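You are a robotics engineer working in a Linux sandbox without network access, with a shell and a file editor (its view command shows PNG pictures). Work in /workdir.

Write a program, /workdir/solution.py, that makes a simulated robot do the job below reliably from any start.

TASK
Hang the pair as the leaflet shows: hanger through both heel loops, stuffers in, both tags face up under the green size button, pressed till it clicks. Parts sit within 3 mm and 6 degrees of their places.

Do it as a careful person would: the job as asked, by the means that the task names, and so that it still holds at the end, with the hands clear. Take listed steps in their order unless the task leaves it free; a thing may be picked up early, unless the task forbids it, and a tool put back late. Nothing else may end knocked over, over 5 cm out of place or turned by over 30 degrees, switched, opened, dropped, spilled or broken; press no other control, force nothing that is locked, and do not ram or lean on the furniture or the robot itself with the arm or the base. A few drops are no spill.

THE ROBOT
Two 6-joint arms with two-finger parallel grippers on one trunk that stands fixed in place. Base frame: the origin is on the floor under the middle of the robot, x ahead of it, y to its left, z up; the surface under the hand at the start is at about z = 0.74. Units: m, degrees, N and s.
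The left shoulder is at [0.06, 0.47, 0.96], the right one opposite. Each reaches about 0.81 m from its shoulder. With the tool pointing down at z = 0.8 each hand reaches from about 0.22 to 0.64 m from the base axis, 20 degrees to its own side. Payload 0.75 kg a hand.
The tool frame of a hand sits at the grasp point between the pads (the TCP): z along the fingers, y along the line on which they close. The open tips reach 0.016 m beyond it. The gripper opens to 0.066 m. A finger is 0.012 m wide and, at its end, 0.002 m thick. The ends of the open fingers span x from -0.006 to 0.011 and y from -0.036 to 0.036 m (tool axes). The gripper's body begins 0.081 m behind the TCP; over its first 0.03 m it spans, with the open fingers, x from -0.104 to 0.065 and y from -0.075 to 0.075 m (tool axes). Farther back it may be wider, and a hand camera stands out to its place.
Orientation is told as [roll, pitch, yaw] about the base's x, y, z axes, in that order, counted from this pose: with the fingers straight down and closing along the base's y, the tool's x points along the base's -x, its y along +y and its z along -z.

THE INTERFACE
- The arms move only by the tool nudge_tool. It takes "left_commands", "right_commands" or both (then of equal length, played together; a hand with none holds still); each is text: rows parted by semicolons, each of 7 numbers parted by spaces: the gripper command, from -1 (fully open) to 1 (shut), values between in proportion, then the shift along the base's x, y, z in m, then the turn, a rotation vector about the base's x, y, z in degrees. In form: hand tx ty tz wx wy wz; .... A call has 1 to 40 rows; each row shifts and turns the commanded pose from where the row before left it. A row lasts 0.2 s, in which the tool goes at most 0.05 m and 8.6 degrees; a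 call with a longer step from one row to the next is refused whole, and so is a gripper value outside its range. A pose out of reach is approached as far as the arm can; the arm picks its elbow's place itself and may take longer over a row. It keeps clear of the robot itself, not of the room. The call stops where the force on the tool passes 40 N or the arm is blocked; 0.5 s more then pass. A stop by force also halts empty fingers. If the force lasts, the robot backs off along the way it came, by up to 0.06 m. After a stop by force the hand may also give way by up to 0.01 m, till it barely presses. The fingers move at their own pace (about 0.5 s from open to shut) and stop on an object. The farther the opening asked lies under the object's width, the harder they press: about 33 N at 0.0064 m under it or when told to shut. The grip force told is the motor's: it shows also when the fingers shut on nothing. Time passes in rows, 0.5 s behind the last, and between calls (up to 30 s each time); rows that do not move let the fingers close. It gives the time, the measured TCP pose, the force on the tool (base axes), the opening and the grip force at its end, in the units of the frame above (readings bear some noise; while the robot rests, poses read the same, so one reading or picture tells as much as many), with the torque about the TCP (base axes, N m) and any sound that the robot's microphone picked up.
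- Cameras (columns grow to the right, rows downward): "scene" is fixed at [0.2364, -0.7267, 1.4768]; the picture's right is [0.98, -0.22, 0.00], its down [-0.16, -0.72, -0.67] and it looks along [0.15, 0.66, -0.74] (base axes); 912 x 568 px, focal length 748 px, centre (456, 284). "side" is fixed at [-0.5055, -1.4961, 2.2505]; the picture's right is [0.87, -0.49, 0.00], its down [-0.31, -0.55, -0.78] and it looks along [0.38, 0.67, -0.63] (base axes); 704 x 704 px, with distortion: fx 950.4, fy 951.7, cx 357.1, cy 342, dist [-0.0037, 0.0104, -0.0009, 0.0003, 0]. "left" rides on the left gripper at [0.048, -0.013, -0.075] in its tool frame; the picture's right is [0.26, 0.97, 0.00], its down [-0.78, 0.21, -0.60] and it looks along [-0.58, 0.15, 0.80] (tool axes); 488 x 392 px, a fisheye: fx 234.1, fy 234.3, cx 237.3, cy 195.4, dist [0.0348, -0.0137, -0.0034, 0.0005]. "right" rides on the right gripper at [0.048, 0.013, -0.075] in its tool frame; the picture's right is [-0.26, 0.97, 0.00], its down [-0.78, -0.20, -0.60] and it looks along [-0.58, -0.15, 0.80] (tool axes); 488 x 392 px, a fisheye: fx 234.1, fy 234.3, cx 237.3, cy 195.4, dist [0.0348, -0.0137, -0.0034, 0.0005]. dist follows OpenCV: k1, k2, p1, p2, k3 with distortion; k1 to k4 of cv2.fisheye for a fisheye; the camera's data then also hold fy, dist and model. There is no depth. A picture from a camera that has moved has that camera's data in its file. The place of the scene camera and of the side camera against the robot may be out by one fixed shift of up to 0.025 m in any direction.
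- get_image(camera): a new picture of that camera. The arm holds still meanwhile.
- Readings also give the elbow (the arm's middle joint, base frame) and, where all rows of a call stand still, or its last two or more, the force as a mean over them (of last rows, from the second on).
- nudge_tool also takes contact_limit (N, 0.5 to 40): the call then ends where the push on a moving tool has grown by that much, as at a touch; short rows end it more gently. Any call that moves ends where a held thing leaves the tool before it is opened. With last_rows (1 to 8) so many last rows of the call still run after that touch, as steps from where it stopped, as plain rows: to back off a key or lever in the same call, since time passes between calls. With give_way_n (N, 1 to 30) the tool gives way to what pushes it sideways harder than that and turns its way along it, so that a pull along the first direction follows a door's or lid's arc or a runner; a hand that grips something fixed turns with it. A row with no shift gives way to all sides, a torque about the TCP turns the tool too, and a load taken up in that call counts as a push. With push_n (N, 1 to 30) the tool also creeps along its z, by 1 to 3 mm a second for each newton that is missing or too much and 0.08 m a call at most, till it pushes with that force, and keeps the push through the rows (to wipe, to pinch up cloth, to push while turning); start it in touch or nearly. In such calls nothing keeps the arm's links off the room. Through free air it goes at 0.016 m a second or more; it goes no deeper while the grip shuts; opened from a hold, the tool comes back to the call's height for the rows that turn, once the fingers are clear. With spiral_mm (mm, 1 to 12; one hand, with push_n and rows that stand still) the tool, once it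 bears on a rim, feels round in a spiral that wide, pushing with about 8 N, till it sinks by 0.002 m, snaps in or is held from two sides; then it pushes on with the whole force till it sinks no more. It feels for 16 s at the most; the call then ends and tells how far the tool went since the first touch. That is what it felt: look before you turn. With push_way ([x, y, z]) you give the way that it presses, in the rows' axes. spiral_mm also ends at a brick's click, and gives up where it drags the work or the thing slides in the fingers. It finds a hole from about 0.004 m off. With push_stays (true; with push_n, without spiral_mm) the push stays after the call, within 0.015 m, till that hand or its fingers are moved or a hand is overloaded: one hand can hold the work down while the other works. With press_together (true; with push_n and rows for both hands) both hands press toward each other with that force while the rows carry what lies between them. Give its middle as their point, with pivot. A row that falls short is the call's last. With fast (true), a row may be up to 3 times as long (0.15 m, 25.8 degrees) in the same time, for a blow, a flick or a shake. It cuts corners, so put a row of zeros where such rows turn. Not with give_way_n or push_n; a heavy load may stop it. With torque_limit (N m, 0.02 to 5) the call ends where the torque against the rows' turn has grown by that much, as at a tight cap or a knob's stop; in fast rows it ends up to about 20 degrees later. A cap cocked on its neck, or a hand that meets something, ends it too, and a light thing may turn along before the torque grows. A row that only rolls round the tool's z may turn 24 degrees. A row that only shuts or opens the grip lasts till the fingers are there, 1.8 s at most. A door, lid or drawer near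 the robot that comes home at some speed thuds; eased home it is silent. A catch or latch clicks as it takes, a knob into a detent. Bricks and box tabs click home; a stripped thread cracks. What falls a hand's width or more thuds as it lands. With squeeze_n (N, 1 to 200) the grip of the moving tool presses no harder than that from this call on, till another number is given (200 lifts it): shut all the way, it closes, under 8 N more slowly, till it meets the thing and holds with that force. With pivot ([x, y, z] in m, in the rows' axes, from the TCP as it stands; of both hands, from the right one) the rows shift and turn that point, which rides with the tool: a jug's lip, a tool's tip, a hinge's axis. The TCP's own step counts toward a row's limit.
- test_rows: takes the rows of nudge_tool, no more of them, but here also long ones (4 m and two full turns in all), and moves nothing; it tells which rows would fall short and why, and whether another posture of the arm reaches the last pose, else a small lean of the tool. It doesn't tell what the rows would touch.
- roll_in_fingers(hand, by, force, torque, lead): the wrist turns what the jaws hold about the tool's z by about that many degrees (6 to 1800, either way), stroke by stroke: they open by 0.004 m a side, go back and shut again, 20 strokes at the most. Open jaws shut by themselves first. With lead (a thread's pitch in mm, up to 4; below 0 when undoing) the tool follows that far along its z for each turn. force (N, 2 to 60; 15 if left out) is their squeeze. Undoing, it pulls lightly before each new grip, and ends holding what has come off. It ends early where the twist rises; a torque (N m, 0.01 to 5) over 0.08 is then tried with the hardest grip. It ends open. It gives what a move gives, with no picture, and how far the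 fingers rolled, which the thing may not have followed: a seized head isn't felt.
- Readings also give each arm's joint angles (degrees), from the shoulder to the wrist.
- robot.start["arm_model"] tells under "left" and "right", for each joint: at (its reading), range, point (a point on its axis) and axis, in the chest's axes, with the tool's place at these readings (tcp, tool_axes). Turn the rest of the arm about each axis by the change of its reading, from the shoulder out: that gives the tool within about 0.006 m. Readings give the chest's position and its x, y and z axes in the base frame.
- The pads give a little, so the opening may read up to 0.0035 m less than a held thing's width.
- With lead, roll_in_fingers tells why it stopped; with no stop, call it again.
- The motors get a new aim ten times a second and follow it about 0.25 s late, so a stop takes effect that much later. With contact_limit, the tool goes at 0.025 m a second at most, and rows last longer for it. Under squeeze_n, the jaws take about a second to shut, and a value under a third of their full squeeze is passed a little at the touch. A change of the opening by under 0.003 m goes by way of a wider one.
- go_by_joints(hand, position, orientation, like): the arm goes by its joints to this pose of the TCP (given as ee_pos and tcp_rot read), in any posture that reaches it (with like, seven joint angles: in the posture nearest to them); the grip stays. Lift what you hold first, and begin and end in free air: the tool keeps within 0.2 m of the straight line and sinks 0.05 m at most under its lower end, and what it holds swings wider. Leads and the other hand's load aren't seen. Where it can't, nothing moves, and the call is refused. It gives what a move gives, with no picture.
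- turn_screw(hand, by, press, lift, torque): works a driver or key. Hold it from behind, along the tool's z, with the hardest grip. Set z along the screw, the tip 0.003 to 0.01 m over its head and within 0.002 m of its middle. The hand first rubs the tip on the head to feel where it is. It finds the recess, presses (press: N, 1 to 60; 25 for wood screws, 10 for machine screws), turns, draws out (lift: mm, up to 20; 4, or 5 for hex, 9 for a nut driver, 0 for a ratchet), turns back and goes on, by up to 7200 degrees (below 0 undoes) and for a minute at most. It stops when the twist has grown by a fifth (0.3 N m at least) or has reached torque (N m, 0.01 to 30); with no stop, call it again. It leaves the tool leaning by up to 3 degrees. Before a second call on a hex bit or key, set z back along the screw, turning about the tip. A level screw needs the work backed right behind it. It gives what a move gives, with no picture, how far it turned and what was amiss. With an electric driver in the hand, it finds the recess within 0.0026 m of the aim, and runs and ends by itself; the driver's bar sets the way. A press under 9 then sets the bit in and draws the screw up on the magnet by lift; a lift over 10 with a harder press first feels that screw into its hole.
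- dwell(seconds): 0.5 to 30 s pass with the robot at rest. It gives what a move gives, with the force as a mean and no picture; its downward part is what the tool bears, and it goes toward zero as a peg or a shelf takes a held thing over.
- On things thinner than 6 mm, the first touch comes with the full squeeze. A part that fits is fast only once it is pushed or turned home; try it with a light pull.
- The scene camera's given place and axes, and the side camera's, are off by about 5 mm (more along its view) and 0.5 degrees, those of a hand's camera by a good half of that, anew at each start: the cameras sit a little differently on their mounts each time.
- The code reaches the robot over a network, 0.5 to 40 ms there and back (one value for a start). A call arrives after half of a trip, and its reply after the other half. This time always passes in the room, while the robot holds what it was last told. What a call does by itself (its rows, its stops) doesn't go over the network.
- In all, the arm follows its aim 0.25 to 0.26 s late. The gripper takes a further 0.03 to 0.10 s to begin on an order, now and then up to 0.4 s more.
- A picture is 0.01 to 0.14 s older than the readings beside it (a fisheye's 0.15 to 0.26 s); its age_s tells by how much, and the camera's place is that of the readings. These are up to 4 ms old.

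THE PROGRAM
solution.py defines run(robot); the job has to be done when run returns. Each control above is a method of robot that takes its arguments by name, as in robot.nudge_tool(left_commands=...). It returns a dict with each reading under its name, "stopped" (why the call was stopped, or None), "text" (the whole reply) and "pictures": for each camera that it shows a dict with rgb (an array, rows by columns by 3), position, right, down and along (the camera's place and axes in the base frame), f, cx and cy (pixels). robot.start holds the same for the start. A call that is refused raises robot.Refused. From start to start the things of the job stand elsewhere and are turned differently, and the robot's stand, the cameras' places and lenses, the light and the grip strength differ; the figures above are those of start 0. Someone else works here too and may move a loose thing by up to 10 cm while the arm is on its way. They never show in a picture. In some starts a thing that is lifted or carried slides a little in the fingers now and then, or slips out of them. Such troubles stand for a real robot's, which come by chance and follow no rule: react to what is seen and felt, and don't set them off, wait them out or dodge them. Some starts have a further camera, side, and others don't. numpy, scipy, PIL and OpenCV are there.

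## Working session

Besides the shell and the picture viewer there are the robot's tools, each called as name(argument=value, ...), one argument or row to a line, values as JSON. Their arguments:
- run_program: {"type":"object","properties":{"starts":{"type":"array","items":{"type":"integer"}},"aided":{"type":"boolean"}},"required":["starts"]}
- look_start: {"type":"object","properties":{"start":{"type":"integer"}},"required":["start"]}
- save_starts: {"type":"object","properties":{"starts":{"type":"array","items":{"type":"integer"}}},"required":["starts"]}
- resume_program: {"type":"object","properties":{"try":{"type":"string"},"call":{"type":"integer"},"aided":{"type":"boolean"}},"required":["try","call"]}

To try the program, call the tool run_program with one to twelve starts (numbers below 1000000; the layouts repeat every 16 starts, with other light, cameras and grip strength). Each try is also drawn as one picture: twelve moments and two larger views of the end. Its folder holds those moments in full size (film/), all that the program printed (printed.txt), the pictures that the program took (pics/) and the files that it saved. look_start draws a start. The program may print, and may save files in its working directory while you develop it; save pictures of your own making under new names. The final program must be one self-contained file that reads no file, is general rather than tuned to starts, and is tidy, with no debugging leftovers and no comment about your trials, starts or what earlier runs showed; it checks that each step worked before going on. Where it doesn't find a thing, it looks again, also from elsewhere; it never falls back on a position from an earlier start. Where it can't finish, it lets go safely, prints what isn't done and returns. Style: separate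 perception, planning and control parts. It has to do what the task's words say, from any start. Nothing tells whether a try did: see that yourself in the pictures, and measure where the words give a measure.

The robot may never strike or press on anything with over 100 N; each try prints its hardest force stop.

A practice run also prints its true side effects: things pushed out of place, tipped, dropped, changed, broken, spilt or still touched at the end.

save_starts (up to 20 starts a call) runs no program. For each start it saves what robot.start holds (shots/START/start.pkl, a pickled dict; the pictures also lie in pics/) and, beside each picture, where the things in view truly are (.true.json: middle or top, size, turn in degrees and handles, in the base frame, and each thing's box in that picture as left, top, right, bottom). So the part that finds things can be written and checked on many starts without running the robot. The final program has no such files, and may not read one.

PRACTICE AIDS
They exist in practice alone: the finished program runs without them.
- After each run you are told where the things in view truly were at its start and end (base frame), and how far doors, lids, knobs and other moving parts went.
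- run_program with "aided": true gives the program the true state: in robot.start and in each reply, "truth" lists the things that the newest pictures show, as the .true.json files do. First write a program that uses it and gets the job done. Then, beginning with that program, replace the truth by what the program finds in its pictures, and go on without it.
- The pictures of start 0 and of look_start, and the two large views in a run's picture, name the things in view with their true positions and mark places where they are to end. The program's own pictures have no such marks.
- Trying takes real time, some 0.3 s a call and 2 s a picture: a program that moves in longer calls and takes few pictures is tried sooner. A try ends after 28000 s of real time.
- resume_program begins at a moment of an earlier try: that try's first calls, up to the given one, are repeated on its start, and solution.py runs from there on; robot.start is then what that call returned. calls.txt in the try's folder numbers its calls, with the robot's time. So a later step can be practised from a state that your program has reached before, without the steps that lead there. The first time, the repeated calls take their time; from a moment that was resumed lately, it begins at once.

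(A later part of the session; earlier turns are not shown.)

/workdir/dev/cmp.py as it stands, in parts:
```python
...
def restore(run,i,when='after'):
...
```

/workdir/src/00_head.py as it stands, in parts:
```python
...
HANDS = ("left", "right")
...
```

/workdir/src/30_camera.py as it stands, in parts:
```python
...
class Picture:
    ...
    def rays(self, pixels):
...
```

```bash
cd /workdir; cat src/70_control.py; grep -n -E "pic (2[5-9]|3[0-9]) |discover|SETBACK|CARRY" runs/024_start20/log.txt | cut -c1-220 | head -50
```

```text
# ======================================================================================
# Control: the arms
# ======================================================================================

class Setback(Exception):
    """A move did not turn out as planned; the job looks again and tries anew."""


class Surprise(Setback):
    """Things do not lie as the plan took them to."""


class Slip(Setback):
    """A held part is no longer where it should be in the fingers."""


@dataclass
class Focus:
    """What counts in a move: a spot in the tool frame, and turns as they show this far from it."""
    spot: np.ndarray
    size: float = 36 * MM

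    def weights(self, pose):
        """Turns a twist of the tool at this pose into the errors that count; height counts less."""
        return np.r_[1, 1, 0.55, [self.size] * 3][:, None] * lever(pose[:3, :3] @ self.spot)


ON_FINGERTIPS = Focus(FINGERTIP)


class Arm:
    """Moves one arm.  Its joints sag and stick: each follows only while its command leads it by
    more than a dead band, whose edges are modelled and then trimmed by the readings.  At rest
    the command lies in the middle of the band, where the joint does not creep."""

    GIVE = np.array([0.35, 0.165, 0.12, 0.6, 0.6, 0.6]) * DEG
    STICKING = np.array([0.13, 0.55, 0.36, 0.08, 0.12, 0.08]) * DEG
    STICKING_BY_LOAD = np.array([0, 0.07, 0, 0, 0, 0]) * DEG
    LEARNING = np.array([0.15, 0.45, 0.3, 0.15, 0.15, 0.15])
    SCATTER = np.array([0.03, 0.1, 0.15, 0.03, 0.03, 0.03]) * DEG
    WIGGLE = np.array([0, 0.7, 0, 0, 0, 0]) * DEG
    OUT_OF_STEP = 0.6 * DEG

    def __init__(self, robot, scene, hand):
        self.robot, self.scene, self.hand, self.tool = robot, scene, hand, scene.tools[hand]
        self.command, self.trim = self.readings.copy(), np.zeros((2, 6))
        self.posture = list(robot.start[hand + "_joint angles"])
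        self.grip, self.held_gap = -1.0, 0.0

    @property
    def readings(self):
        return self.tool.joints.readings

    def _command_for(self, readings, way):
        """At the edge of the band for joints that move this way, in its middle for those that rest."""
        torques = self.tool.linkage.weight_torques(readings)
        sticking = self.STICKING + self.STICKING_BY_LOAD * np.abs(torques)
        low, high = self.trim + (-sticking, sticking)
        return readings - self.GIVE * torques + (high + low) / 2 + way * (high - low) / 2

    def _call(self, control, **arguments):
        """Makes a call and takes in its readings.  Returns what went wrong, or None."""
        try:
            reply = control(**arguments)
        except self.robot.Refused as refusal:
            return str(refusal)
        self.scene.listen(reply["text"])
        self.posture = list(reply[self.hand + "_joint angles"])
        for hand, tool in self.scene.tools.items():
            tool.read(read_pose(reply, hand))
            tool.gap = reply[hand + "_finger_gap"]
        return reply["stopped"]

    def hold_still(self):
        """Commands the present pose outright, as the robot changes its command at stops and limits."""
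        command = self._command_for(self.readings, 0)
        pose = self.tool.linkage.forward(command)
        angles = Rotation.from_matrix(pose[:3, :3] @ TOOL_DOWN).as_euler("xyz", degrees=True)
        if not self._call(self.robot.go_by_joints, hand=self.hand, position=pose[:3, 3].tolist(),
                          orientation=angles.tolist(), like=self.posture):
            self.command = command

    def _send(self, commands, **options):
        """Sends joint commands as rows of tool motion."""
        rows, pose = [], self.tool.linkage.forward(self.command)
        for command in commands:
            twist = twist_between(pose, self.tool.linkage.forward(command))
            pose = twisted(pose, twist)
            parts = max(1, math.ceil(max(np.linalg.norm(twist[:3]) / 0.048, np.linalg.norm(twist[3:]) / (8.4 * DEG))))
            numbers = np.r_[self.grip, twist[:3] / parts, twist[3:] / parts / DEG]
            rows += [" ".join("%.6f" % number for number in numbers)] * parts
        self.command = commands[-1]
        for first in range(0, len(rows), 40):
            text = "; ".join(rows[first:first + 40])
            trouble = self._call(self.robot.nudge_tool, **{self.hand + "_commands": text}, **options)
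            if trouble:
                self.command = self.readings
                self.hold_still()
                raise Setback("the %s arm was stopped: %s" % (self.hand, trouble))

    def follow(self, path, learn=True):
        """Leads the joints along a path of readings.  Learning is for moves in free air."""
        aim, way, commands = self.readings, np.zeros(6), []
        for target in path:
            step = target - aim
            moves = np.abs(step) > np.where(step * way > 0, 0, 0.02 * DEG)
            way = np.where(moves, np.sign(step), way)
            if not commands and len(path) > 1:
                commands.append(self._command_for(aim, 0.8 * way))
            aim = np.where(moves, target, aim)
            commands.append(self._command_for(aim, way))
        # The robot passes over very small steps; a wiggle within the shoulder's band makes it take them.
        pause = [commands[-1]] * (len(path) == 1) + [commands[-1] - self.WIGGLE * (way[1] == 0)]
        self._send(commands + pause + [self._command_for(aim, 0)])
        if learn:
            error = aim - self.readings
            share = np.where([way < 0, way > 0], 1, np.where(self.STICKING > 0.3 * DEG, 0.3 * np.abs(way), 1))
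            self.trim += self.LEARNING * share * np.clip(error, -self.OUT_OF_STEP, self.OUT_OF_STEP)
            self.trim = np.clip(self.trim, -1.2 * DEG, 1.2 * DEG)
            if np.abs(error).max() > self.OUT_OF_STEP or len(path) > 12:
                self.hold_still()

    def _fine_step(self, target, focus):
        """The joint step that best reaches the target.  The shoulder and the elbow move
        inexactly, so they stay put where the others can do without them."""
        jacobian = focus.weights(self.tool.pose) @ self.tool.linkage.jacobian(self.readings)
        error = jacobian @ (target - self.readings)
        doubt = (self.SCATTER * np.linalg.norm(jacobian, axis=0)) ** 2
        options = []
        for shoulder, elbow in itertools.product((0, 1), repeat=2):
            free = np.array([1, shoulder, elbow, 1, 1, 1])
            step = np.linalg.lstsq(jacobian * free, error, rcond=1e-9)[0] * free
            options.append((np.sum((error - jacobian @ step) ** 2) + doubt @ free, step))
        return min(options, key=lambda option: option[0])[1]

    def distance_to(self, pose, focus=ON_FINGERTIPS):
        return np.linalg.norm(focus.weights(self.tool.pose) @ twist_between(self.tool.pose, pose))

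    def reach(self, pose, tolerance, focus=ON_FINGERTIPS, tries=6, learn=True):
        """Goes straight to a pose and works off what the soft joints leave.  Returns False if
        something holds the hand back."""
        if joint_room(self.tool.readings_for(pose)) < -9 * DEG:
            raise Setback("a pose is out of the %s arm's reach" % self.hand)
        distance, stalls = self.distance_to(pose, focus), 0
        for _ in range(tries):
            if distance < tolerance or stalls == 2:
                break
            if distance > 5 * MM:
                self.follow(straight_path(self.tool, self.tool.pose, pose, 8 * MM), learn)
            else:
                self.follow([self.readings + self._fine_step(self.tool.readings_for(pose), focus)], learn)
            before, distance = distance, self.distance_to(pose, focus)
            stalls = stalls + 1 if distance > max(3 * MM, 0.5 * before) else 0
        return stalls < 2

    def travel(self, pose):
        """Goes to a pose over whatever is in between."""
        path = free_path(self.scene, self.tool, pose)
        if path is None:
            raise Setback("the %s hand has no free path" % self.hand)
        self.follow(path)

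    def rise(self, height):
        """Goes up, drawing in where the arm is at its limit."""
        readings = self.tool.readings_for(raised(self.tool.pose, height))
        top = self.tool.pose_at(np.clip(readings, JOINT_LOW - 8 * DEG, JOINT_HIGH + 6 * DEG))
        self.follow(straight_path(self.tool, self.tool.pose, top, 12 * MM))

    def push_down(self, force):
        """Bears down on the fingertips with about that force, without pushing sideways."""
        wrench = np.r_[-force * UP, np.cross(self.tool.pose[:3, :3] @ FINGERTIP, -force * UP)]
        bend = self.GIVE * (self.tool.linkage.jacobian(self.readings).T @ wrench)
        goal = self._command_for(self.readings, np.clip(bend / (0.3 * DEG), -1, 1)) + bend
        self._send([(self.command + goal) / 2, goal])

    def open_to(self, gap):
        self.grip = 1 - 2 * gap / FULL_GAP
        self._send([self.command])

    def shut(self, force):
        self.grip = 1.0
        self._send([self.command] * 2, squeeze_n=force)

    def has_lost_its_load(self):
        return self.tool.gap < self.held_gap - max(2.5 * MM, 0.2 * self.held_gap)


1:   0.0   discover jig ['scene', 'side', 'left', 'right'] True [ 376. -147.  740.] 1 tilt 0
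2:   0.0   discover rest ['scene', 'side', 'left', 'right'] True [300. 168. 740.] 14 tilt 0
3:   0.0   discover left shoe ['scene', 'side', 'left', 'right'] True [ 357. -480.  740.] -105 tilt 0
4:   0.0   discover right shoe ['scene', 'side', 'left', 'right'] True [421. -27. 740.] -29 tilt 0
5:   0.0   discover stuffer ['scene', 'side', 'left', 'right'] True [ 416. -296.  740.] 18 tilt 0
6:   0.0   discover stuffer ['scene', 'side', 'left', 'right'] True [256. -27. 740.] 106 tilt 0
7:   0.0   discover green button ['scene', 'side', 'left', 'right'] True [ 248. -248.  740.] 0 tilt 0
8:   0.0   discover yellow button ['scene', 'side', 'left', 'right'] True [464. 124. 740.] -0 tilt 0
9:   0.0   discover red button ['scene', 'side', 'left', 'right'] True [504. 184. 740.] 0 tilt 0
15:  19.0 CARRY hanger left aside tip [-28.   0.   7.] lean 5b roll 0 cost 5.3 from [301. 236. 762.] 14 to [360.  -5. 740.] -23 call 9
48:  52.2 CARRY hanger right final tip [-28.   0.   7.] lean 0b roll 0 cost 1.5 from [360.  -5. 739.] -22 to [ 378. -145.  810.] 1 call 31
84:  97.2 CARRY right shoe right aside tip [64.  0. 48.] lean 16b roll -5 cost 3.6 from [423. -27. 740.] -29 to [ 335. -250.  740.] -113 call 59
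86: 119.3   pic 25 call 61 right 0.7s han:0.57/43/1 res:0.48/161/3 jig:0.45/22/1 stu:0.16/67/0! bar:0.64/143/0 kra:0.59/127/0 *rig:0.01/260/3!!
87: 119.3   pic 26 call 62 scene 0.4s res:0.28/48/1 rig:-0.03/193/1!! jig:0.74/232/1 lef:0.61/66/0 han:0.73/180/0 stu:0.44/49/0 stu:0.60/47/0 gre:0.54/27/0 red:-0.20/8/0!
88: 119.3   pic 27 call 63 side 0.5s lef:0.51/260/1 res:0.43/83/0 rig:0.00/260/18!! jig:0.70/260/0 han:0.74/178/1 stu:0.52/74/0 stu:0.42/63/0 bar:0.62/108/0 kra:0.48/110/0 gre:0.59/39/0 yel:0.53/22/0 red:-0.23/6/0!
89: 119.3   discover right shoe ['scene', 'side', 'right'] True [ 479. -101.  740.] -34 tilt 0
90: 119.3 SETBACK left shoe : the right shoe has moved
92: 124.5   pic 28 call 65 scene 0.2s res:0.21/48/0! rig:0.46/145/0 jig:0.73/234/1 lef:0.61/80/0 han:0.73/183/0 stu:0.45/49/0 stu:0.61/47/0 gre:0.54/27/0 red:-0.20/8/0!
93: 124.5 CARRY right shoe right aside tip [64.  0. 48.] lean 16b roll -5 cost 2.9 from [ 479. -101.  740.] -35 to [ 335. -250.  740.] -113 call 65
95: 146.8   pic 29 call 67 right 0.2s han:0.60/66/0 jig:0.52/71/0 res:0.39/117/1 stu:0.54/38/0 stu:0.06/60/0!! bar:0.57/108/1 kra:0.55/97/0 *rig:0.61/260/2
96: 146.8   pic 30 call 68 scene 0.2s res:0.20/48/0! rig:0.58/194/0 jig:0.73/232/1 lef:0.56/163/0 han:0.72/184/0 stu:0.45/49/0 stu:0.63/47/0 gre:0.55/27/0 red:-0.20/8/0!
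98: 150.1   pic 31 call 70 right 0.2s han:0.45/58/0 jig:0.58/69/0 res:0.31/88/1 stu:-0.30/3/0! stu:-0.01/65/0!! bar:0.49/112/1 kra:0.16/99/0! *rig:0.55/253/5
99: 150.1   pic 32 call 71 scene 0.2s res:0.20/48/0! rig:0.59/73/0 jig:0.72/233/1 lef:0.58/128/0 han:0.71/186/0 stu:0.45/49/0 stu:0.64/47/0 gre:0.55/27/0 red:-0.19/9/0!
102: 152.7   pic 33 call 73 right 0.6s han:0.25/58/0! jig:0.38/68/0 res:0.15/65/1! stu:-0.09/33/0!! bar:0.01/98/2!! kra:-0.13/18/0!! *rig:0.41/224/3
103: 152.7   pic 34 call 74 scene 0.2s res:0.19/47/0! rig:0.57/15/0 jig:0.72/234/1 lef:0.60/100/0 han:0.72/185/0 stu:0.46/49/0 stu:0.65/47/0 gre:0.55/27/0 red:-0.19/9/0!
104: 152.7   pic 35 call 75 side 0.3s lef:0.51/260/1 res:0.54/55/0 rig:0.51/254/0 jig:0.70/260/0 han:0.74/176/0 stu:0.62/74/0 stu:0.30/38/0 bar:0.60/98/0 kra:-0.16/13/0! gre:0.59/39/0
105: 152.7   discover kraft tag ['scene', 'side', 'right'] False [330. 140. 762.] 14 tilt 0
107: 152.7 SETBACK left shoe : the kraft tag has moved
109: 157.3   pic 36 call 78 scene 0.3s res:0.19/47/0! rig:0.63/94/0 jig:0.72/234/0 lef:0.57/145/0 han:0.72/185/0 stu:0.45/49/0 stu:0.64/46/0 gre:0.55/27/0 red:-0.19/9/0!
110: 157.3 CARRY right shoe right aside tip [64.  0. 48.] lean 16b roll -5 cost 2.8 from [480. -99. 739.] -35 to [ 335. -250.  740.] -113 call 78
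112: 187.0   pic 37 call 80 right 0.2s han:0.54/58/0 jig:0.54/64/0 res:0.34/118/2 stu:0.48/34/0 stu:0.08/60/0!! bar:0.57/107/0 *rig:0.58/260/1
113: 187.0   pic 38 call 81 scene 0.3s res:0.16/47/0! rig:0.57/200/1 jig:0.73/234/0 lef:0.57/164/0 han:0.72/184/0 stu:0.46/49/0 stu:0.63/46/0 gre:0.55/27/0 red:-0.19/9/0!
115: 190.4   pic 39 call 83 right 0.2s han:0.44/57/0 jig:0.59/70/0 res:0.30/96/1 stu:0.02/65/0!! bar:0.50/111/1 *rig:0.52/253/2
144: 215.5 CARRY left shoe right final tip [64.  0. 48.] lean 15b roll 0 cost 0.9 from [ 362. -481.  740.] -105 to [ 399. -103.  740.] 1 call 103
191: 278.9 CARRY right shoe right final tip [64.  0. 48.] lean 0b roll 0 cost 0.5 from [ 334. -252.  740.] -112 to [ 399. -189.  740.] 1 call 136
235: 329.6 CARRY stuffer right final tip [ 0.  0. 52.] lean 15c roll 0 cost 0.8 from [ 420. -297.  740.] 17 to [ 446. -104.  763.] 1 call 167
289: 382.5 CARRY stuffer right final tip [ 0.  0. 52.] lean 5b roll 0 cost 0.6 from [260. -28. 740.] 108 to [ 447. -188.  764.] -180 call 206
331: 429.6   discover kraft tag ['scene', 'side'] False [331. 139. 762.] 14 tilt 0
334: 434.4   discover kraft tag ['left'] False [331. 139. 762.] 14 tilt 0
338: 442.4   discover kraft tag ['right'] False [331. 139. 762.] 14 tilt 0
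342: 450.7   discover kraft tag ['left'] False [331. 139. 762.] 14 tilt 0
346: 459.9   discover kraft tag ['right'] False [331. 139. 762.] 14 tilt 0
350: 472.0   discover kraft tag ['left'] False [331. 139. 762.] 14 tilt 0
353: 477.4   discover kraft tag ['left'] False [331. 139. 762.] 14 tilt 0
357: 486.6   discover kraft tag ['right'] False [331. 139. 762.] 14 tilt 0
361: 497.2   discover kraft tag ['left'] False [331. 139. 762.] 14 tilt 0
365: 510.7   discover kraft tag ['right'] False [331. 139. 762.] 14 tilt 0
368: 516.1   discover kraft tag ['right'] False [331. 139. 762.] 14 tilt 0
371: 519.8   discover kraft tag ['right'] False [331. 139. 762.] 14 tilt 0
372: 519.8 SETBACK kraft tag : the kraft tag is nowhere to be seen
```

```bash
cd /workdir/dev; python cmp.py 024_start20 v 30 31 32 33
```

```text
(no output)
```

View /workdir/v/o.png

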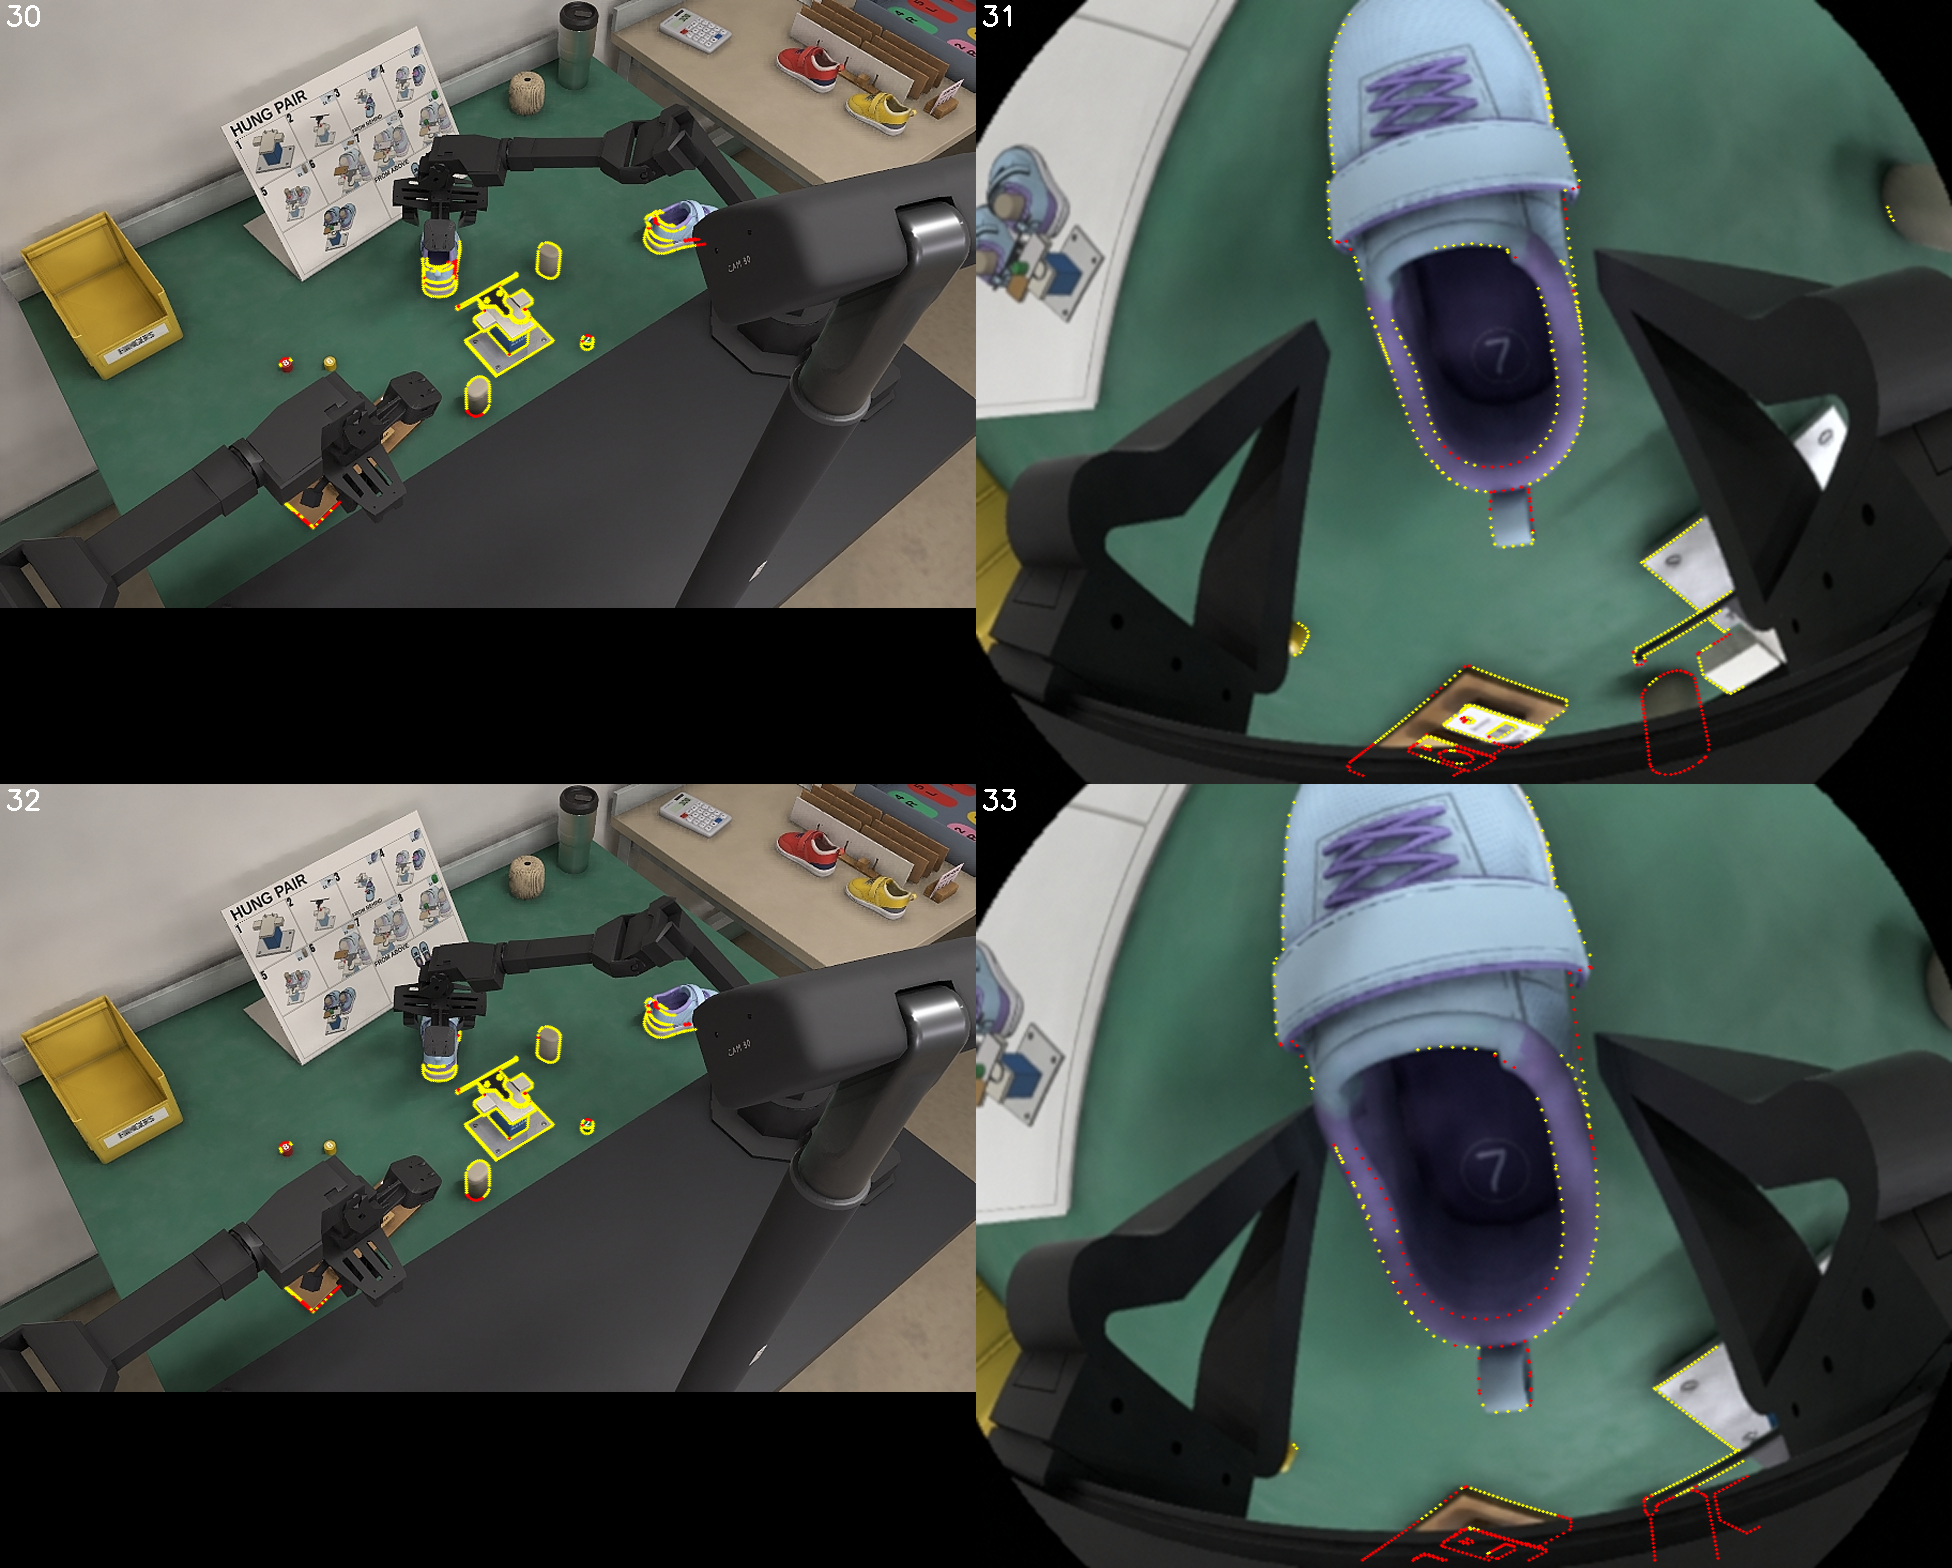

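```bash
cd /workdir/dev; python cmp.py 024_start20 29 31 33 39
```

```text
pic 29 right jig [ 380.2 -145.   739.9] 0.5
  rest         est [302.2 169.4 740. ] 14.1 true [306. 164.] 0.74 14.0
  left shoe    est [ 339.8 -560.   740.1] -104.9 true [ 340. -564.] 0.74 255.0
  right shoe   est [ 547.5 -146.6  740.1] -34.7 true [ 549. -153.] 0.74 -35.0
  hanger       est [ 354.2 -145.7  809.6] 0.5 true [ 356. -151.] 0.809 0.0
  kraft tag    est [310.7 135.2 762.1] 14.1 true [314. 130.] 0.762 14.0
  barcode tag  est [326.4  72.1 761.9] 14.2 true [330.  67.] 0.762 14.0
  stuffer      est [ 419.2 -296.2  740. ] 17.2 true [ 420. -301.] 0.74 199.0
  stuffer      est [259.  -27.1 740. ] 106.8 true [262. -32.] 0.74 -76.0
  green button est [ 251.5 -248.1  740. ] 1.2 true [ 253. -252.] 0.74 130.0
  yellow button est [466.1 125.  740. ] 0.2 true [470. 120.] 0.74 0.0
  red button   est [505.9 185.  740. ] 0.2 true [510. 180.] 0.74 0.0
pic 31 right jig [ 380.1 -145.   739.9] 0.5
  rest         est [302.2 169.4 740. ] 14.0 true [306. 164.] 0.74 14.0
  left shoe    est [ 339.8 -560.1  740. ] -104.9 true [ 340. -564.] 0.74 255.0
  right shoe   est [ 547.7 -146.5  740. ] -34.9 true [ 549. -153.] 0.74 -35.0
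  hanger       est [ 354.2 -145.7  809.7] 0.5 true [ 356. -151.] 0.809 0.0
  kraft tag    est [310.7 135.2 762.1] 14.1 true [314. 130.] 0.762 14.0
  barcode tag  est [326.3  72.1 761.9] 14.2 true [330.  67.] 0.762 14.0
  stuffer      est [ 419.2 -296.3  740. ] 17.0 true [ 420. -301.] 0.74 199.0
  stuffer      est [258.9 -27.1 740. ] 107.0 true [262. -32.] 0.74 -76.0
  green button est [ 251.5 -248.1  740. ] 1.4 true [ 253. -252.] 0.74 130.0
  yellow button est [466.1 124.9 740. ] 0.2 true [470. 120.] 0.74 0.0
  red button   est [505.9 185.  740. ] 0.2 true [510. 180.] 0.74 0.0
pic 33 right jig [ 380.  -145.1  739.9] 0.5
  rest         est [302.1 169.3 740. ] 14.0 true [306. 164.] 0.74 14.0
  left shoe    est [ 339.7 -560.2  740.1] -104.9 true [ 340. -564.] 0.74 255.0
  right shoe   est [ 547.8 -146.5  740. ] -35.0 true [ 549. -153.] 0.74 -35.0
  hanger       est [ 354.1 -145.7  809.7] 0.4 true [ 356. -151.] 0.809 0.0
  kraft tag    est [310.6 135.1 762.1] 14.1 true [314. 130.] 0.762 14.0
  barcode tag  est [326.3  72.  761.9] 14.2 true [330.  67.] 0.762 14.0
  stuffer      est [ 419.1 -296.3  740. ] 16.9 true [ 420. -301.] 0.74 199.0
  stuffer      est [258.8 -27.1 740. ] 107.1 true [262. -32.] 0.74 -76.0
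  green button est [ 251.4 -248.2  740. ] 1.6 true [ 253. -252.] 0.74 130.0
  yellow button est [466.  124.9 740. ] 0.2 true [470. 120.] 0.74 0.0
  red button   est [505.8 184.9 740. ] 0.2 true [510. 180.] 0.74 0.0
pic 39 right jig [ 380.3 -145.   739.9] 0.5
  rest         est [302.3 169.4 740. ] 14.1 true [306. 164.] 0.74 14.0
  left shoe    est [ 340.  -560.2  740. ] -104.9 true [ 340. -564.] 0.74 255.0
  right shoe   est [ 548.2 -146.3  739.9] -35.0 true [ 549. -153.] 0.74 -35.0
  hanger       est [ 354.3 -145.6  809.7] 0.4 true [ 356. -151.] 0.809 0.0
  kraft tag    est [310.8 135.2 762.1] 14.1 true [314. 130.] 0.762 14.0
  barcode tag  est [326.4  72.1 762. ] 14.2 true [330.  67.] 0.762 14.0
  stuffer      est [ 419.4 -296.2  740.1] 16.8 true [ 420. -301.] 0.74 199.0
  stuffer      est [259.  -26.9 740. ] 107.5 true [262. -32.] 0.74 -76.0
  green button est [ 251.6 -248.2  740. ] 2.1 true [ 253. -252.] 0.74 130.0
  yellow button est [466.2 125.1 740. ] 0.2 true [470. 120.] 0.74 0.0
  red button   est [506.  185.1 740. ] 0.2 true [510. 180.] 0.74 0.0
```

```bash
cd /workdir; sed -n 1,110p src/30_camera.py; grep -n "FINGER_MASKS\|^HAND\|^DECK" src/*.py | head; sed -n '/^def finger/,$p' src/25_parts.py
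```

```text
# ======================================================================================
# Perception: pictures and the edges of models in them
# ======================================================================================

def shade_features(rgb):
    """Log brightness (weighted down, as shading changes it) and two log colour ratios."""
    logs = np.log(np.asarray(rgb, np.float32) + 14)
    return logs @ np.float32([[0.13, 0.71, -0.41], [0.19, -0.71, -0.41], [0.07, 0.0, 0.82]])


PALETTE_FEATURES = shade_features(list(PALETTE.values()))
# Where the table lies in shadow, the green button stands out from it by brightness more than by hue.
LIT_OR_SHADED = PALETTE_FEATURES + np.multiply.outer((0, 0.25), np.outer(["green" in name for name in PALETTE], (1, 0, 0)))


class Picture:
    """An image with its lens model; points are given in the camera's frame."""

    def __init__(self, data):
        self.rgb = np.ascontiguousarray(data["rgb"])
        self.smooth = cv2.GaussianBlur(self.rgb.astype(np.float32), (0, 0), 0.6)
        self.features = shade_features(self.smooth)
        self.coarse_features = cv2.pyrDown(self.features)
        self.height, self.width = self.rgb.shape[:2]
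        self.focal = np.array([data["f"], data.get("fy", data["f"])])
        self.centre = np.array([data["cx"], data["cy"]])
        self.fisheye = data.get("model") == "fisheye"
        self.dist = np.array(data.get("dist", np.zeros(5)), float)
        axes = np.array([data["right"], data["down"], data["along"]], float).T
        self.told_pose = frame(data["position"], orthonormal(axes))
        # From close by, a button's side looks as light as its top.
        self.looks = np.arange(len(MATERIAL))
        self.looks[MATERIAL["green"]] = MATERIAL["lit green" if self.fisheye else "green"]

    def _bend(self, angle):
        k, square = self.dist, angle * angle
        return 1 + square * (k[0] + square * (k[1] + square * (k[2] + square * k[3])))

    def _distort(self, plane):
        (x, y), k = plane.T, self.dist
        square = x * x + y * y
        gain = 1 + square * (k[0] + square * (k[1] + square * k[4]))
        return np.c_[x * gain + 2 * k[2] * x * y + k[3] * (square + 2 * x * x),
                     y * gain + k[2] * (square + 2 * y * y) + 2 * k[3] * x * y]

    def project(self, points):
        if self.fisheye:
            radius = np.hypot(points[:, 0], points[:, 1]) + 1e-12
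            angle = np.minimum(np.arctan2(radius, points[:, 2]), 1.5)
            plane = points[:, :2] * (angle * self._bend(angle) / radius)[:, None]
        else:
            plane = points[:, :2] / np.maximum(points[:, 2:], 1e-3)
            plane = self._distort(np.clip(plane, -1.5, 1.5))
        return plane * self.focal + self.centre

    def rays(self, pixels):
        bent = (np.asarray(pixels, float) - self.centre) / self.focal
        if self.fisheye:
            radius = np.hypot(bent[:, 0], bent[:, 1]) + 1e-12
            angle = radius
            for _ in range(4):
                angle = radius / self._bend(angle)
            return np.c_[bent * (np.sin(angle) / radius)[:, None], np.cos(angle)]
        plane = bent
        for _ in range(3):
            plane = plane + bent - self._distort(plane)
        return unit(np.c_[plane, np.ones(len(plane))])

    def shows(self, pixels, margin=4):
        inside = np.all((pixels > margin) & (pixels < (self.width - margin, self.height - margin)), 1)
        if self.fisheye:
            inside &= np.linalg.norm(pixels - self.centre, axis=1) < 1.03 * self.focal[0] - margin
        return inside

    def colours(self, pixels):
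        """Colours at a 2-D array of pixel places."""
        return cv2.remap(self.smooth, np.float32(pixels), None, cv2.INTER_LINEAR,
                         borderMode=cv2.BORDER_REPLICATE)


def cast(rays, bodies, ground):
    """Depth and material that rays from the camera meet.  Bodies are (mesh, pose) in the
    camera's frame, ground is the pose of the table's plane."""
    slope = rays @ ground[:3, 2]
    depth = np.where(slope < -0.05, (ground[:3, 3] @ ground[:3, 2]) / np.minimum(slope, -0.05), 9.0)
    material = np.where(depth < 9.0, MATERIAL["table"], MATERIAL["unknown"])
    for mesh, pose in bodies:
        centre = apply(pose, mesh.centre)
        near = np.flatnonzero(centre @ centre - np.maximum(rays @ centre, 0) ** 2 < mesh.radius ** 2)
        eye = inverse(pose)[:3, 3]
        heights = mesh.normals @ eye - mesh.offsets
        front = np.flatnonzero(heights > 1e-7)
        if not len(near) or not len(front):
            continue
        corners = (mesh.vertices - eye)[mesh.faces[front]]
        walls = np.float32(unit(np.cross(np.roll(corners, -1, axis=1), corners)).transpose(1, 2, 0))
        for chunk in np.array_split(near, 1 + len(near) * len(front) // 60000):
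            local = np.float32(rays[chunk] @ pose[:3, :3])
            inside = np.minimum(np.minimum(local @ walls[0], local @ walls[1]), local @ walls[2])
            ray, face = np.divmod(np.flatnonzero(inside > -1e-7), len(front))
            face = front[face]
            reach = heights[face] / np.maximum(-np.sum(local[ray] * mesh.normals[face], 1), 1e-9)
            order = np.argsort(-reach)
            ray, face, reach = chunk[ray[order]], face[order], reach[order]
            closer = reach < depth[ray]
            depth[ray[closer]] = reach[closer]
            material[ray[closer]] = mesh.materials[face[closer]]
    return depth, material


src/00_head.py:26:HANDS = ("left", "right")
src/10_arm.py:9:HAND_LENGTH = 0.1997
src/25_parts.py:170:FINGER_MASKS = [finger_mesh(side, "unknown", grow=0.5) for side in (-1, 1)]
src/25_parts.py:171:HAND = hand_mesh()
src/25_parts.py:174:DECK_EDGE, DECK_TOP = 0.18, 0.835
src/25_parts.py:175:DECK = Mesh([box(-200, DECK_EDGE / MM, -600, 600, 785, DECK_TOP / MM, "unknown")])
src/50_eyes.py:63:            bodies += [(mesh, tool.pose @ pose) for mesh, pose in tool.fingers(FINGER_MASKS)]
src/60_plan.py:7:HAND_POINTS = HAND.surface(10 * MM)
src/80_job.py:19:HANDLING = {HANGER: Handling(25, (0, 0, 0), 30, slack=2),
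def finger_mesh(side, material, grow=0.0):
    """One finger in the tool frame, with its tip at y = 0."""
    sections = [(15.0, -1.4, 8.7, 0.0, 1.4), (-38.3, -20.7, 19.2, 5.4, 24.8),
                (-46.1, -23.5, 26.2, 6.2, 26.3), (-50.2, -25.0, 27.5, 6.6, 26.3),
                (-58.6, -28.1, 24.0, 7.4, 26.3)]
    rings = [level([(back - grow, side * (inner - grow)), (front + grow, side * (inner - grow)),
                    (front + grow, side * (outer + grow)), (back - grow, side * (outer + grow))], z)
             for z, back, front, inner, outer in sections]
    rings[0][:, 2] += grow
    return Mesh([loft(rings, material), box(-24, 26, side * 3, side * 26, -90, -53, "unknown")])


def hand_mesh():
    """The gripper's rail, its rear housing, the camera and the wrist, in the tool frame."""
    return Mesh([box(-36, 26, -76, 76, -108, -81, "unknown"), box(-116, -36, -28, 28, -140, -90, "unknown"),
                 box(26, 66, -25, 25, -102, -72, "unknown"), box(-45, 38, -38, 38, -235, -104, "unknown")])


def jig_mesh():
    """Origin on the table under the middle of the pins, x toward the shoes."""
    base = [(-92, -60), (-2.4, -60), (-2.4, 60), (-92, 60)]
    lofts = [loft([level(base, 0), level(base, 5.3)], ["unknown", "table", "metal"]),
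             box(-71.6, -12.6, -19.4, 19.4, 5.3, 62, "blue"),
             box(-82, 6.7, -24, 24, 62, 70, "white")]
    for side in (-1, 1):
        lofts += [box(-41, -15.3, side * 24.2, side * 50, 62, 74, "white"),
                  turned(0, side * 13, [(2.6, 70.01), (2.6, 78), (1.2, 81)], "steel", 10)]
    return Mesh(lofts)


def hanger_mesh():
    """Origin under the plate between its holes, x toward the bar."""
    plate = np.array([(17, 0), (17, 13), (17, 22.1), (8, 22.1), (3, 22.1), (-6, 22.1), (-9.3, 17.4),
                      (-12.7, 12.8), (-16, 8.1), (-16, 0), (-3.5, 0), (3.5, 0)])
    hole = np.roll(oval(0, 13, 3.15, size=12), 1, axis=0)
    hook = [(-56 - 13 * math.sin(a), 13 * math.cos(a) - 13) for a in np.linspace(0, math.pi, 9)]
    lofts = [prism(mirrored([(-16, 8.1), (-38, 8.1), (-44, 2.5)]), 0, 4, "black"),
             tube([(18, -60, 2), (18, 60, 2)], 1.9, "black"),
             tube(level([(-43, 0)] + hook + [(-50.2, -26)], 2), 1.9, "black", size=6),
             turned(-28.1, 0, [(3.4, 4), (3.4, 14.4), (1.6, 18)], "black", 10)]
    for side in (-1, 1):
        lofts += [pierced(plate * (1, side), hole * (1, side), 0, 4, "black"),
                  turned(18, side * 60, [(1.9, 0.7), (1.9, 6.2)], "black", 8)]
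    return Mesh(lofts)


def tag_mesh(material):
    """Origin under the hole, the tail toward -x."""
    outline = mirrored([(9.2, 4), (9.2, 17.8), (7, 20), (0, 20), (-12, 20), (-46.7, 20), (-48.9, 17.8)])
    lofts = [pierced(outline, oval(0, 0, 4.3, size=14), 0, 1, material)]
    if material == "kraft":
        lofts.append(prism(oval(-24.8, 0, 13.3, size=20), 1, 1.05, "print"))
    else:
        lofts.append(box(-31, -21, -13.5, 13.5, 1, 1.05, "steel"))
    return Mesh(lofts)


def rest_mesh():
    """The board with the pedestals of the tags and the hanger."""
    return Mesh([box(-39.8, 39.8, -130, 130, 0, 7.7, "wood"), box(-20, 20, -45, -25, 7.7, 22, "wood"),
                 box(-20, 20, -110, -90, 7.7, 22, "wood"), box(-36, 30, 57, 73, 7.7, 22, "wood")])


def button_mesh(side, top):
    return Mesh([turned(0, 0, [(9.3, 0), (9.3, 15.4), (8.5, 16)], [side, side, top, top])])


def stuffer_mesh():
    """Origin under the middle, x along the longer width."""
    profile = [(3.5, 0), (0, 4.2), (0, 57), (1.3, 61.3), (4.9, 64)]
    return Mesh([loft([level(oval(0, 0, 19.8 - inset, 15.4 - inset, 2.38, 20), z)
                       for inset, z in profile], "pulp")])


# The left shoe's skin: rings from the sole up over the collar and down to the insole.  A row
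# holds a ring's Fourier terms: x in cos 0..3, sin 1..2; y in sin 1..4, cos 0..2; z in cos 0..4.
SHOE_X = [(88.5, 83.1, 1.4, -1.5, -0.5, -0.3), (86.7, 84.0, 1.7, 1.0, -1.3, -0.1),
          (88.3, 82.4, -0.2, 0.3, -0.6, 0.1), (86.2, 77.9, -0.3, 2.1, -1.1, 0.3),
          (69.3, 67.1, 2.4, -1.7, -0.5, 0.3), (57.2, 48.0, -1.1, 0.6, 0.4, -0.1),
          (47.2, 38.0, 0.6, -2.0, 0.0, -0.4), (44.4, 37.1, -0.8, -1.6, -0.9, -0.3),
          (42.7, 34.4, 0.8, -1.1, 0.2, -0.2), (44.9, 30.0, 2.3, 0.9, 0.1, 0.3),
          (48.0, 31.5, 0.0, -1.5, 0.0, 0.0)]
SHOE_Y = [(32.7, 6.1, 5.7, -1.6, -1.0, 0.7, 0.8), (38.3, 2.5, 7.1, -1.7, 0.2, -0.4, -1.2),
          (36.1, 2.0, 6.6, -2.2, 0.3, -0.6, -1.1), (34.9, 1.1, 5.0, -2.9, 0.0, -0.3, -1.6),
          (34.1, 3.5, 5.7, 1.0, 0.3, 0.2, -1.1), (29.8, 2.1, 7.9, 0.8, 0.1, -0.1, -0.2),
          (28.1, -0.7, 0.8, -0.6, 0.2, 0.2, 0.2), (28.5, 0.5, 1.1, 0.2, -0.1, 0.3, -0.1),
          (23.3, 1.4, 1.1, 0.2, -0.1, -0.2, 0.3), (21.2, 0.9, 2.2, 0.4, -0.3, 0.0, -0.2),
          (21.6, 0.0, 2.4, 0.0, 0.0, 0.0, 0.0)]
SHOE_Z = [(3.2, 4.6, 1.6, 0.2, 0.2), (5.7, 2.3, 2.9, 1.8, 1.0), (19.5, -2.5, 3.1, 1.2, 0.1),
          (30.2, -3.0, 7.8, -2.8, -2.7), (39.4, 2.1, 3.7, 0.0, 0.4), (60.8, -1.6, -2.0, -2.4, 0.8),
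          (66.6, 5.0, 7.2, -1.3, -2.0), (68.5, 6.9, 9.5, 1.0, -1.7), (73.7, 3.7, 7.1, 1.4, -1.3),
          (69.6, 4.3, 8.1, 0.9, -0.7), (20.0, 0.0, 0.0, 0.0, 0.0)]
SHOE_LOOP = [(4.9, 43.6), (4.1, 60.6), (-3.5, 67.6), (-6.4, 70.4), (-7.1, 77.0), (-2.6, 82.2),
             (3.4, 81.6), (6.6, 77.4), (7.7, 69.6), (8.4, 58.1)]
SHOE_STRAP = [(93.0, -30.5, 35.2), (92.6, -30.6, 60.3), (93.7, -18.1, 73.2), (96.6, 0.9, 75.1),
              (94.2, 20.6, 71.5), (91.6, 32.2, 59.2), (91.9, 34.9, 37.1)]


def shoe_mesh(side):
    """Origin on the table under the heel loop, x toward the toe; side is 1 for the left shoe."""
    size = 28
    angles = np.outer(np.arange(5), np.arange(size)) * 2 * math.pi / size
    cos, sin = np.cos(angles), np.sin(angles)
    rings = np.stack([SHOE_X @ np.r_[cos[:4], sin[1:3]], side * (SHOE_Y @ np.r_[sin[1:], cos[:3]]),
                      SHOE_Z @ cos], axis=-1)

    def heel(width, rear, front, border=1):
        return [rear if k < width else "unknown" if k < width + border else front
                for k in np.abs(np.arange(size) + 0.5 - size / 2)]

    collar = heel(10, "purple", "cloth")
    skin = loft(rings, ["unknown", "sole", "sole", heel(4, "purple", "cloth", 3), "cloth", "cloth", "cloth",
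                        collar, collar, collar, heel(10, "lining", "unknown"), "lining"])
    path = np.array(SHOE_LOOP)
    out = unit(np.gradient(path, axis=0)) @ [[0, 0.5], [-0.5, 0]]
    loop = loft([[(a[0], -4.8, a[1]), (a[0], 4.8, a[1]), (b[0], 4.8, b[1]), (b[0], -4.8, b[1])]
                 for a, b in zip(path + out, path - out)], "cloth")
    path = np.array(SHOE_STRAP) * (1, side, 1)
    out = unit((path - (0, 0, 30)) * (0, 1, 1))
    half = 9 * ((1, 0, 0) - 0.38 * out * np.maximum(out[:, 2:], 0.3))
    strap = loft(np.stack([path - half, path + half, path + half - 5 * out, path - half - 5 * out], 1), "cloth")
    return Mesh([skin, loop, strap])


@dataclass(eq=False)
class Kind:
    """A sort of thing: its shape, the materials to look for, the turn after which it looks the
    same, how far the shape may be off the real one, how high its axis is if it lies on its side, and
    how much less well than others it stands out from the table."""
    name: str
    mesh: Mesh
    colours: tuple
    period: float = 2 * math.pi
    roughness: float = 0.25 * MM
    lying_height: float = 0.0
    faintness: float = 0.0
    skin: np.ndarray = field(init=False)
    hull: np.ndarray = field(init=False)

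    def __post_init__(self):
        self.skin = self.mesh.surface(1.5 * MM)
        self.hull = self.mesh.surface(max(4 * MM, self.mesh.radius / 12))

    def stances(self):
        """The poses in which it rests on a level surface, each with the turn that leaves it alike."""
        lying = frame(self.lying_height * UP, rot_x(math.pi / 2)), math.pi
        return [(np.eye(4), self.period)] + [lying] * (self.lying_height > 0)


ROUND = 1e-6
JIG = Kind("jig", jig_mesh(), ("blue", "white", "metal"), roughness=0.35 * MM)
REST = Kind("rest", rest_mesh(), ("wood", "kraft"), roughness=0.5 * MM)
HANGER = Kind("hanger", hanger_mesh(), ("black",))
KRAFT_TAG = Kind("kraft tag", tag_mesh("kraft"), ("kraft",))
BARCODE_TAG = Kind("barcode tag", tag_mesh("white"), ("white",))
LEFT_SHOE, RIGHT_SHOE = (Kind(name, shoe_mesh(side), ("cloth", "purple", "lining"), roughness=0.5 * MM, faintness=0.08)
                         for name, side in (("left shoe", 1), ("right shoe", -1)))
STUFFER = Kind("stuffer", stuffer_mesh(), ("pulp",), period=math.pi, lying_height=15.4 * MM)
BUTTON = Kind("green button", button_mesh("green", "lit green"), ("green", "lit green"), period=ROUND,
              lying_height=9.3 * MM, faintness=0.11)
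OTHER_BUTTONS = [Kind(colour + " button", button_mesh(colour, colour), (colour,), period=ROUND)
                 for colour in ("yellow", "red")]
SHOES, TAGS = (LEFT_SHOE, RIGHT_SHOE), (KRAFT_TAG, BARCODE_TAG)

FINGERS = [finger_mesh(side, "black") for side in (-1, 1)]
FINGER_MASKS = [finger_mesh(side, "unknown", grow=0.5) for side in (-1, 1)]
HAND = hand_mesh()

# The robot's own deck, which overhangs the table.
DECK_EDGE, DECK_TOP = 0.18, 0.835
DECK = Mesh([box(-200, DECK_EDGE / MM, -600, 600, 785, DECK_TOP / MM, "unknown")])


def place(x, y, z, yaw=0):
    """A level pose given in millimetres and degrees."""
    return flat(x * MM, y * MM, z * MM, yaw * DEG)


# Where the rest offers its parts.
ON_REST = {HANGER: place(17.1, 65, 22), KRAFT_TAG: place(20, -35.3, 22), BARCODE_TAG: place(20, -100.3, 22)}
```

```bash
cd /workdir/dev; cat > rail.py <<'E'
from cmp import *
for run,i in (('024_start20',33),('024_start20',31),('024_start20',10),('024_start21',10),('024_start22',10),('024_start16',10)):
    sc,d,pic=restore(run,i)
    if d['camera'] not in HANDS: continue
    cam=sc.cameras[d['camera']].local
    g=pic.rgb.astype(int); green=(g[...,1]-g[...,0]>18)
    out=[]
    for c in range(150,330,15):
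        col=np.nonzero(green[:,c])[0]
        r=col.max()+0.5
        ray=cam[:3,:3]@pic.rays(np.array([[c,r]]))[0]
        out.append('%d:%d:%.1f'%(c,r,math.degrees(math.atan2(ray[0],ray[2]))))
    print(run,i,d['camera'],' '.join(out))
E
python rail.py
```

```text
024_start20 33 right 150:369:-78.9 165:371:-79.0 180:372:-79.0 195:373:-79.1 210:372:-78.8 225:363:-76.6 240:351:-73.8 255:353:-74.6 270:358:-76.2 285:363:-77.8 300:366:-79.0 315:363:-78.9
024_start20 31 right 150:369:-78.9 165:370:-78.8 180:372:-79.0 195:371:-78.6 210:361:-76.0 225:348:-72.8 240:334:-69.7 255:335:-70.3 270:340:-71.9 285:368:-78.9 300:366:-79.0 315:363:-78.9
024_start20 10 left 150:139:-26.6 165:152:-28.9 180:158:-29.6 195:153:-27.7 210:313:-65.2 225:310:-64.0 240:306:-62.6 255:36:3.0 270:136:-19.4 285:164:-25.2 300:175:-27.0 315:285:-55.4Traceback (most recent call last):
  File "/workdir/dev/rail.py", line 10, in <module>
    r=col.max()+0.5
      ~~~~~~~^^
    return umr_maximum(a, axis, None, out, keepdims, initial, where)
ValueError: zero-size array to reduction operation maximum which has no identity
```

```bash
cd /workdir; grep -n -E "discover|SETBACK|CARRY|pic [0-9] " runs/024_start23/log.txt | cut -c1-200 | head -40; cd dev; python cmp.py 024_start23 v 1 2
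```

```text
1:   0.0   discover jig ['scene', 'side', 'left', 'right'] True [388.  58. 740.] -1 tilt 0
2:   0.0   discover rest ['scene', 'side', 'left', 'right'] True [318. 410. 740.] -10 tilt 0
3:   0.0   discover left shoe ['scene', 'side', 'left', 'right'] True [ 434. -205.  740.] -8 tilt 0
4:   0.0   discover right shoe ['scene', 'side', 'left', 'right'] True [492.  33. 740.] -63 tilt 0
5:   0.0   discover stuffer ['scene', 'side', 'left', 'right'] True [ 392. -312.  740.] 20 tilt 0
6:   0.0   discover stuffer ['scene', 'side', 'left', 'right'] False [0. 0. 0.] 0 tilt 0
7:   0.0   discover green button ['scene', 'side', 'left', 'right'] True [317. 149. 740.] -0 tilt 0
8:   0.0   discover yellow button ['scene', 'side', 'left', 'right'] True [481. 321. 740.] -1 tilt 0
9:   0.0   discover red button ['scene', 'side', 'left', 'right'] True [520. 382. 740.] 0 tilt 0
12:  22.1   pic 1 call 7 scene 0.3s res:0.43/97/0 lef:0.44/185/0 rig:-0.00/31/0! jig:0.59/87/1 han:0.44/56/0 stu:0.33/35/1 bar:0.57/50/0 kra:0.50/55/0
13:  22.1   pic 2 call 8 side 0.2s res:0.38/134/1 rig:0.36/190/1 jig:0.50/14/0 han:0.41/137/0 lef:0.14/30/0! kra:0.54/86/0 bar:0.69/80/0 red:0.49/16/0 yel:0.52/16/0
14:  22.1   discover stuffer ['scene', 'side'] False [0. 0. 0.] 0 tilt 0
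15:  22.1   pic 3 call 9 scene 0.2s res:0.44/100/0 lef:0.47/183/0 rig:0.00/31/0! jig:0.60/87/1 han:0.43/56/0 stu:0.35/35/1 bar:0.57/50/0 kra:0.49/55/0
16:  22.1 CARRY hanger left final tip [-28.   0.   7.] lean 5b roll 0 cost 0.9 from [344. 466. 762.] -11 to [392.  49. 810.] -0 call 9
18:  38.1   pic 4 call 13 left 0.2s res:0.44/260/2 kra:0.72/249/1 bar:0.66/177/0 *han:0.63/260/1
21:  40.5   pic 5 call 15 left 0.2s res:0.51/260/1 kra:0.70/260/2 bar:0.60/140/0 *han:0.66/260/1
25:  42.5   pic 6 call 17 left 0.1s res:0.50/260/1 kra:0.67/260/0 bar:0.55/92/0 *han:0.70/260/1
29:  44.2   pic 7 call 19 left 0.2s *han:0.54/260/2 res:0.46/260/1 kra:0.67/260/0 bar:0.56/96/0
32:  46.3   pic 8 call 21 left 0.2s *han:0.72/260/0 res:0.65/190/0 kra:0.71/260/0 bar:0.62/177/0
35:  62.8   pic 9 call 25 left 0.2s *han:0.79/260/0 jig:0.56/214/2 res:0.50/54/1 bar:0.52/124/0 kra:-0.19/9/0!
63:  80.5 CARRY left shoe right aside tip [64.  0. 48.] lean 0b roll 0 cost 5.8 from [ 438. -208.  740.] -7 to [ 260. -110.  740.] -67 call 42
94: 145.7 CARRY left shoe left final tip [64.  0. 48.] lean 30c roll 0 cost 5.0 from [ 258. -111.  740.] -67 to [411.  89. 740.] -1 call 65
145: 216.1 CARRY right shoe left final tip [38.  0. 51.] lean 25b roll 0 cost 9.2 from [490.  27. 740.] -63 to [410.   4. 740.] -1 call 102
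197: 321.0   discover stuffer ['scene', 'side'] False [0. 0. 0.] 0 tilt 0
200: 327.0   discover stuffer ['right'] True [320. -60. 740.] 108 tilt 0
201: 327.0 CARRY stuffer right aside tip [ 0.  0. 52.] lean 5c roll 0 cost 2.5 from [ 388. -318.  740.] 31 to [260. -40. 740.] -45 call 145
232: 361.2 CARRY stuffer left final tip [ 0.  0. 52.] lean 15b roll 0 cost 1.1 from [260. -41. 740.] -44 to [459.  89. 764.] -0 call 168
270: 407.0 SETBACK stuffer : no hand can bring the stuffer
273: 412.0 SETBACK stuffer : no hand can bring the stuffer
276: 416.6 SETBACK stuffer : no hand can bring the stuffer
279: 422.1 SETBACK stuffer : no hand can bring the stuffer
282: 427.2 SETBACK stuffer : no hand can bring the stuffer
285: 432.5 SETBACK stuffer : no hand can bring the stuffer
288: 436.8 SETBACK stuffer : no hand can bring the stuffer
291: 442.0 SETBACK stuffer : no hand can bring the stuffer
294: 446.9 SETBACK stuffer : no hand can bring the stuffer
297: 451.6 SETBACK stuffer : no hand can bring the stuffer
300: 456.2 SETBACK stuffer : no hand can bring the stuffer
303: 461.3 SETBACK stuffer : no hand can bring the stuffer
```

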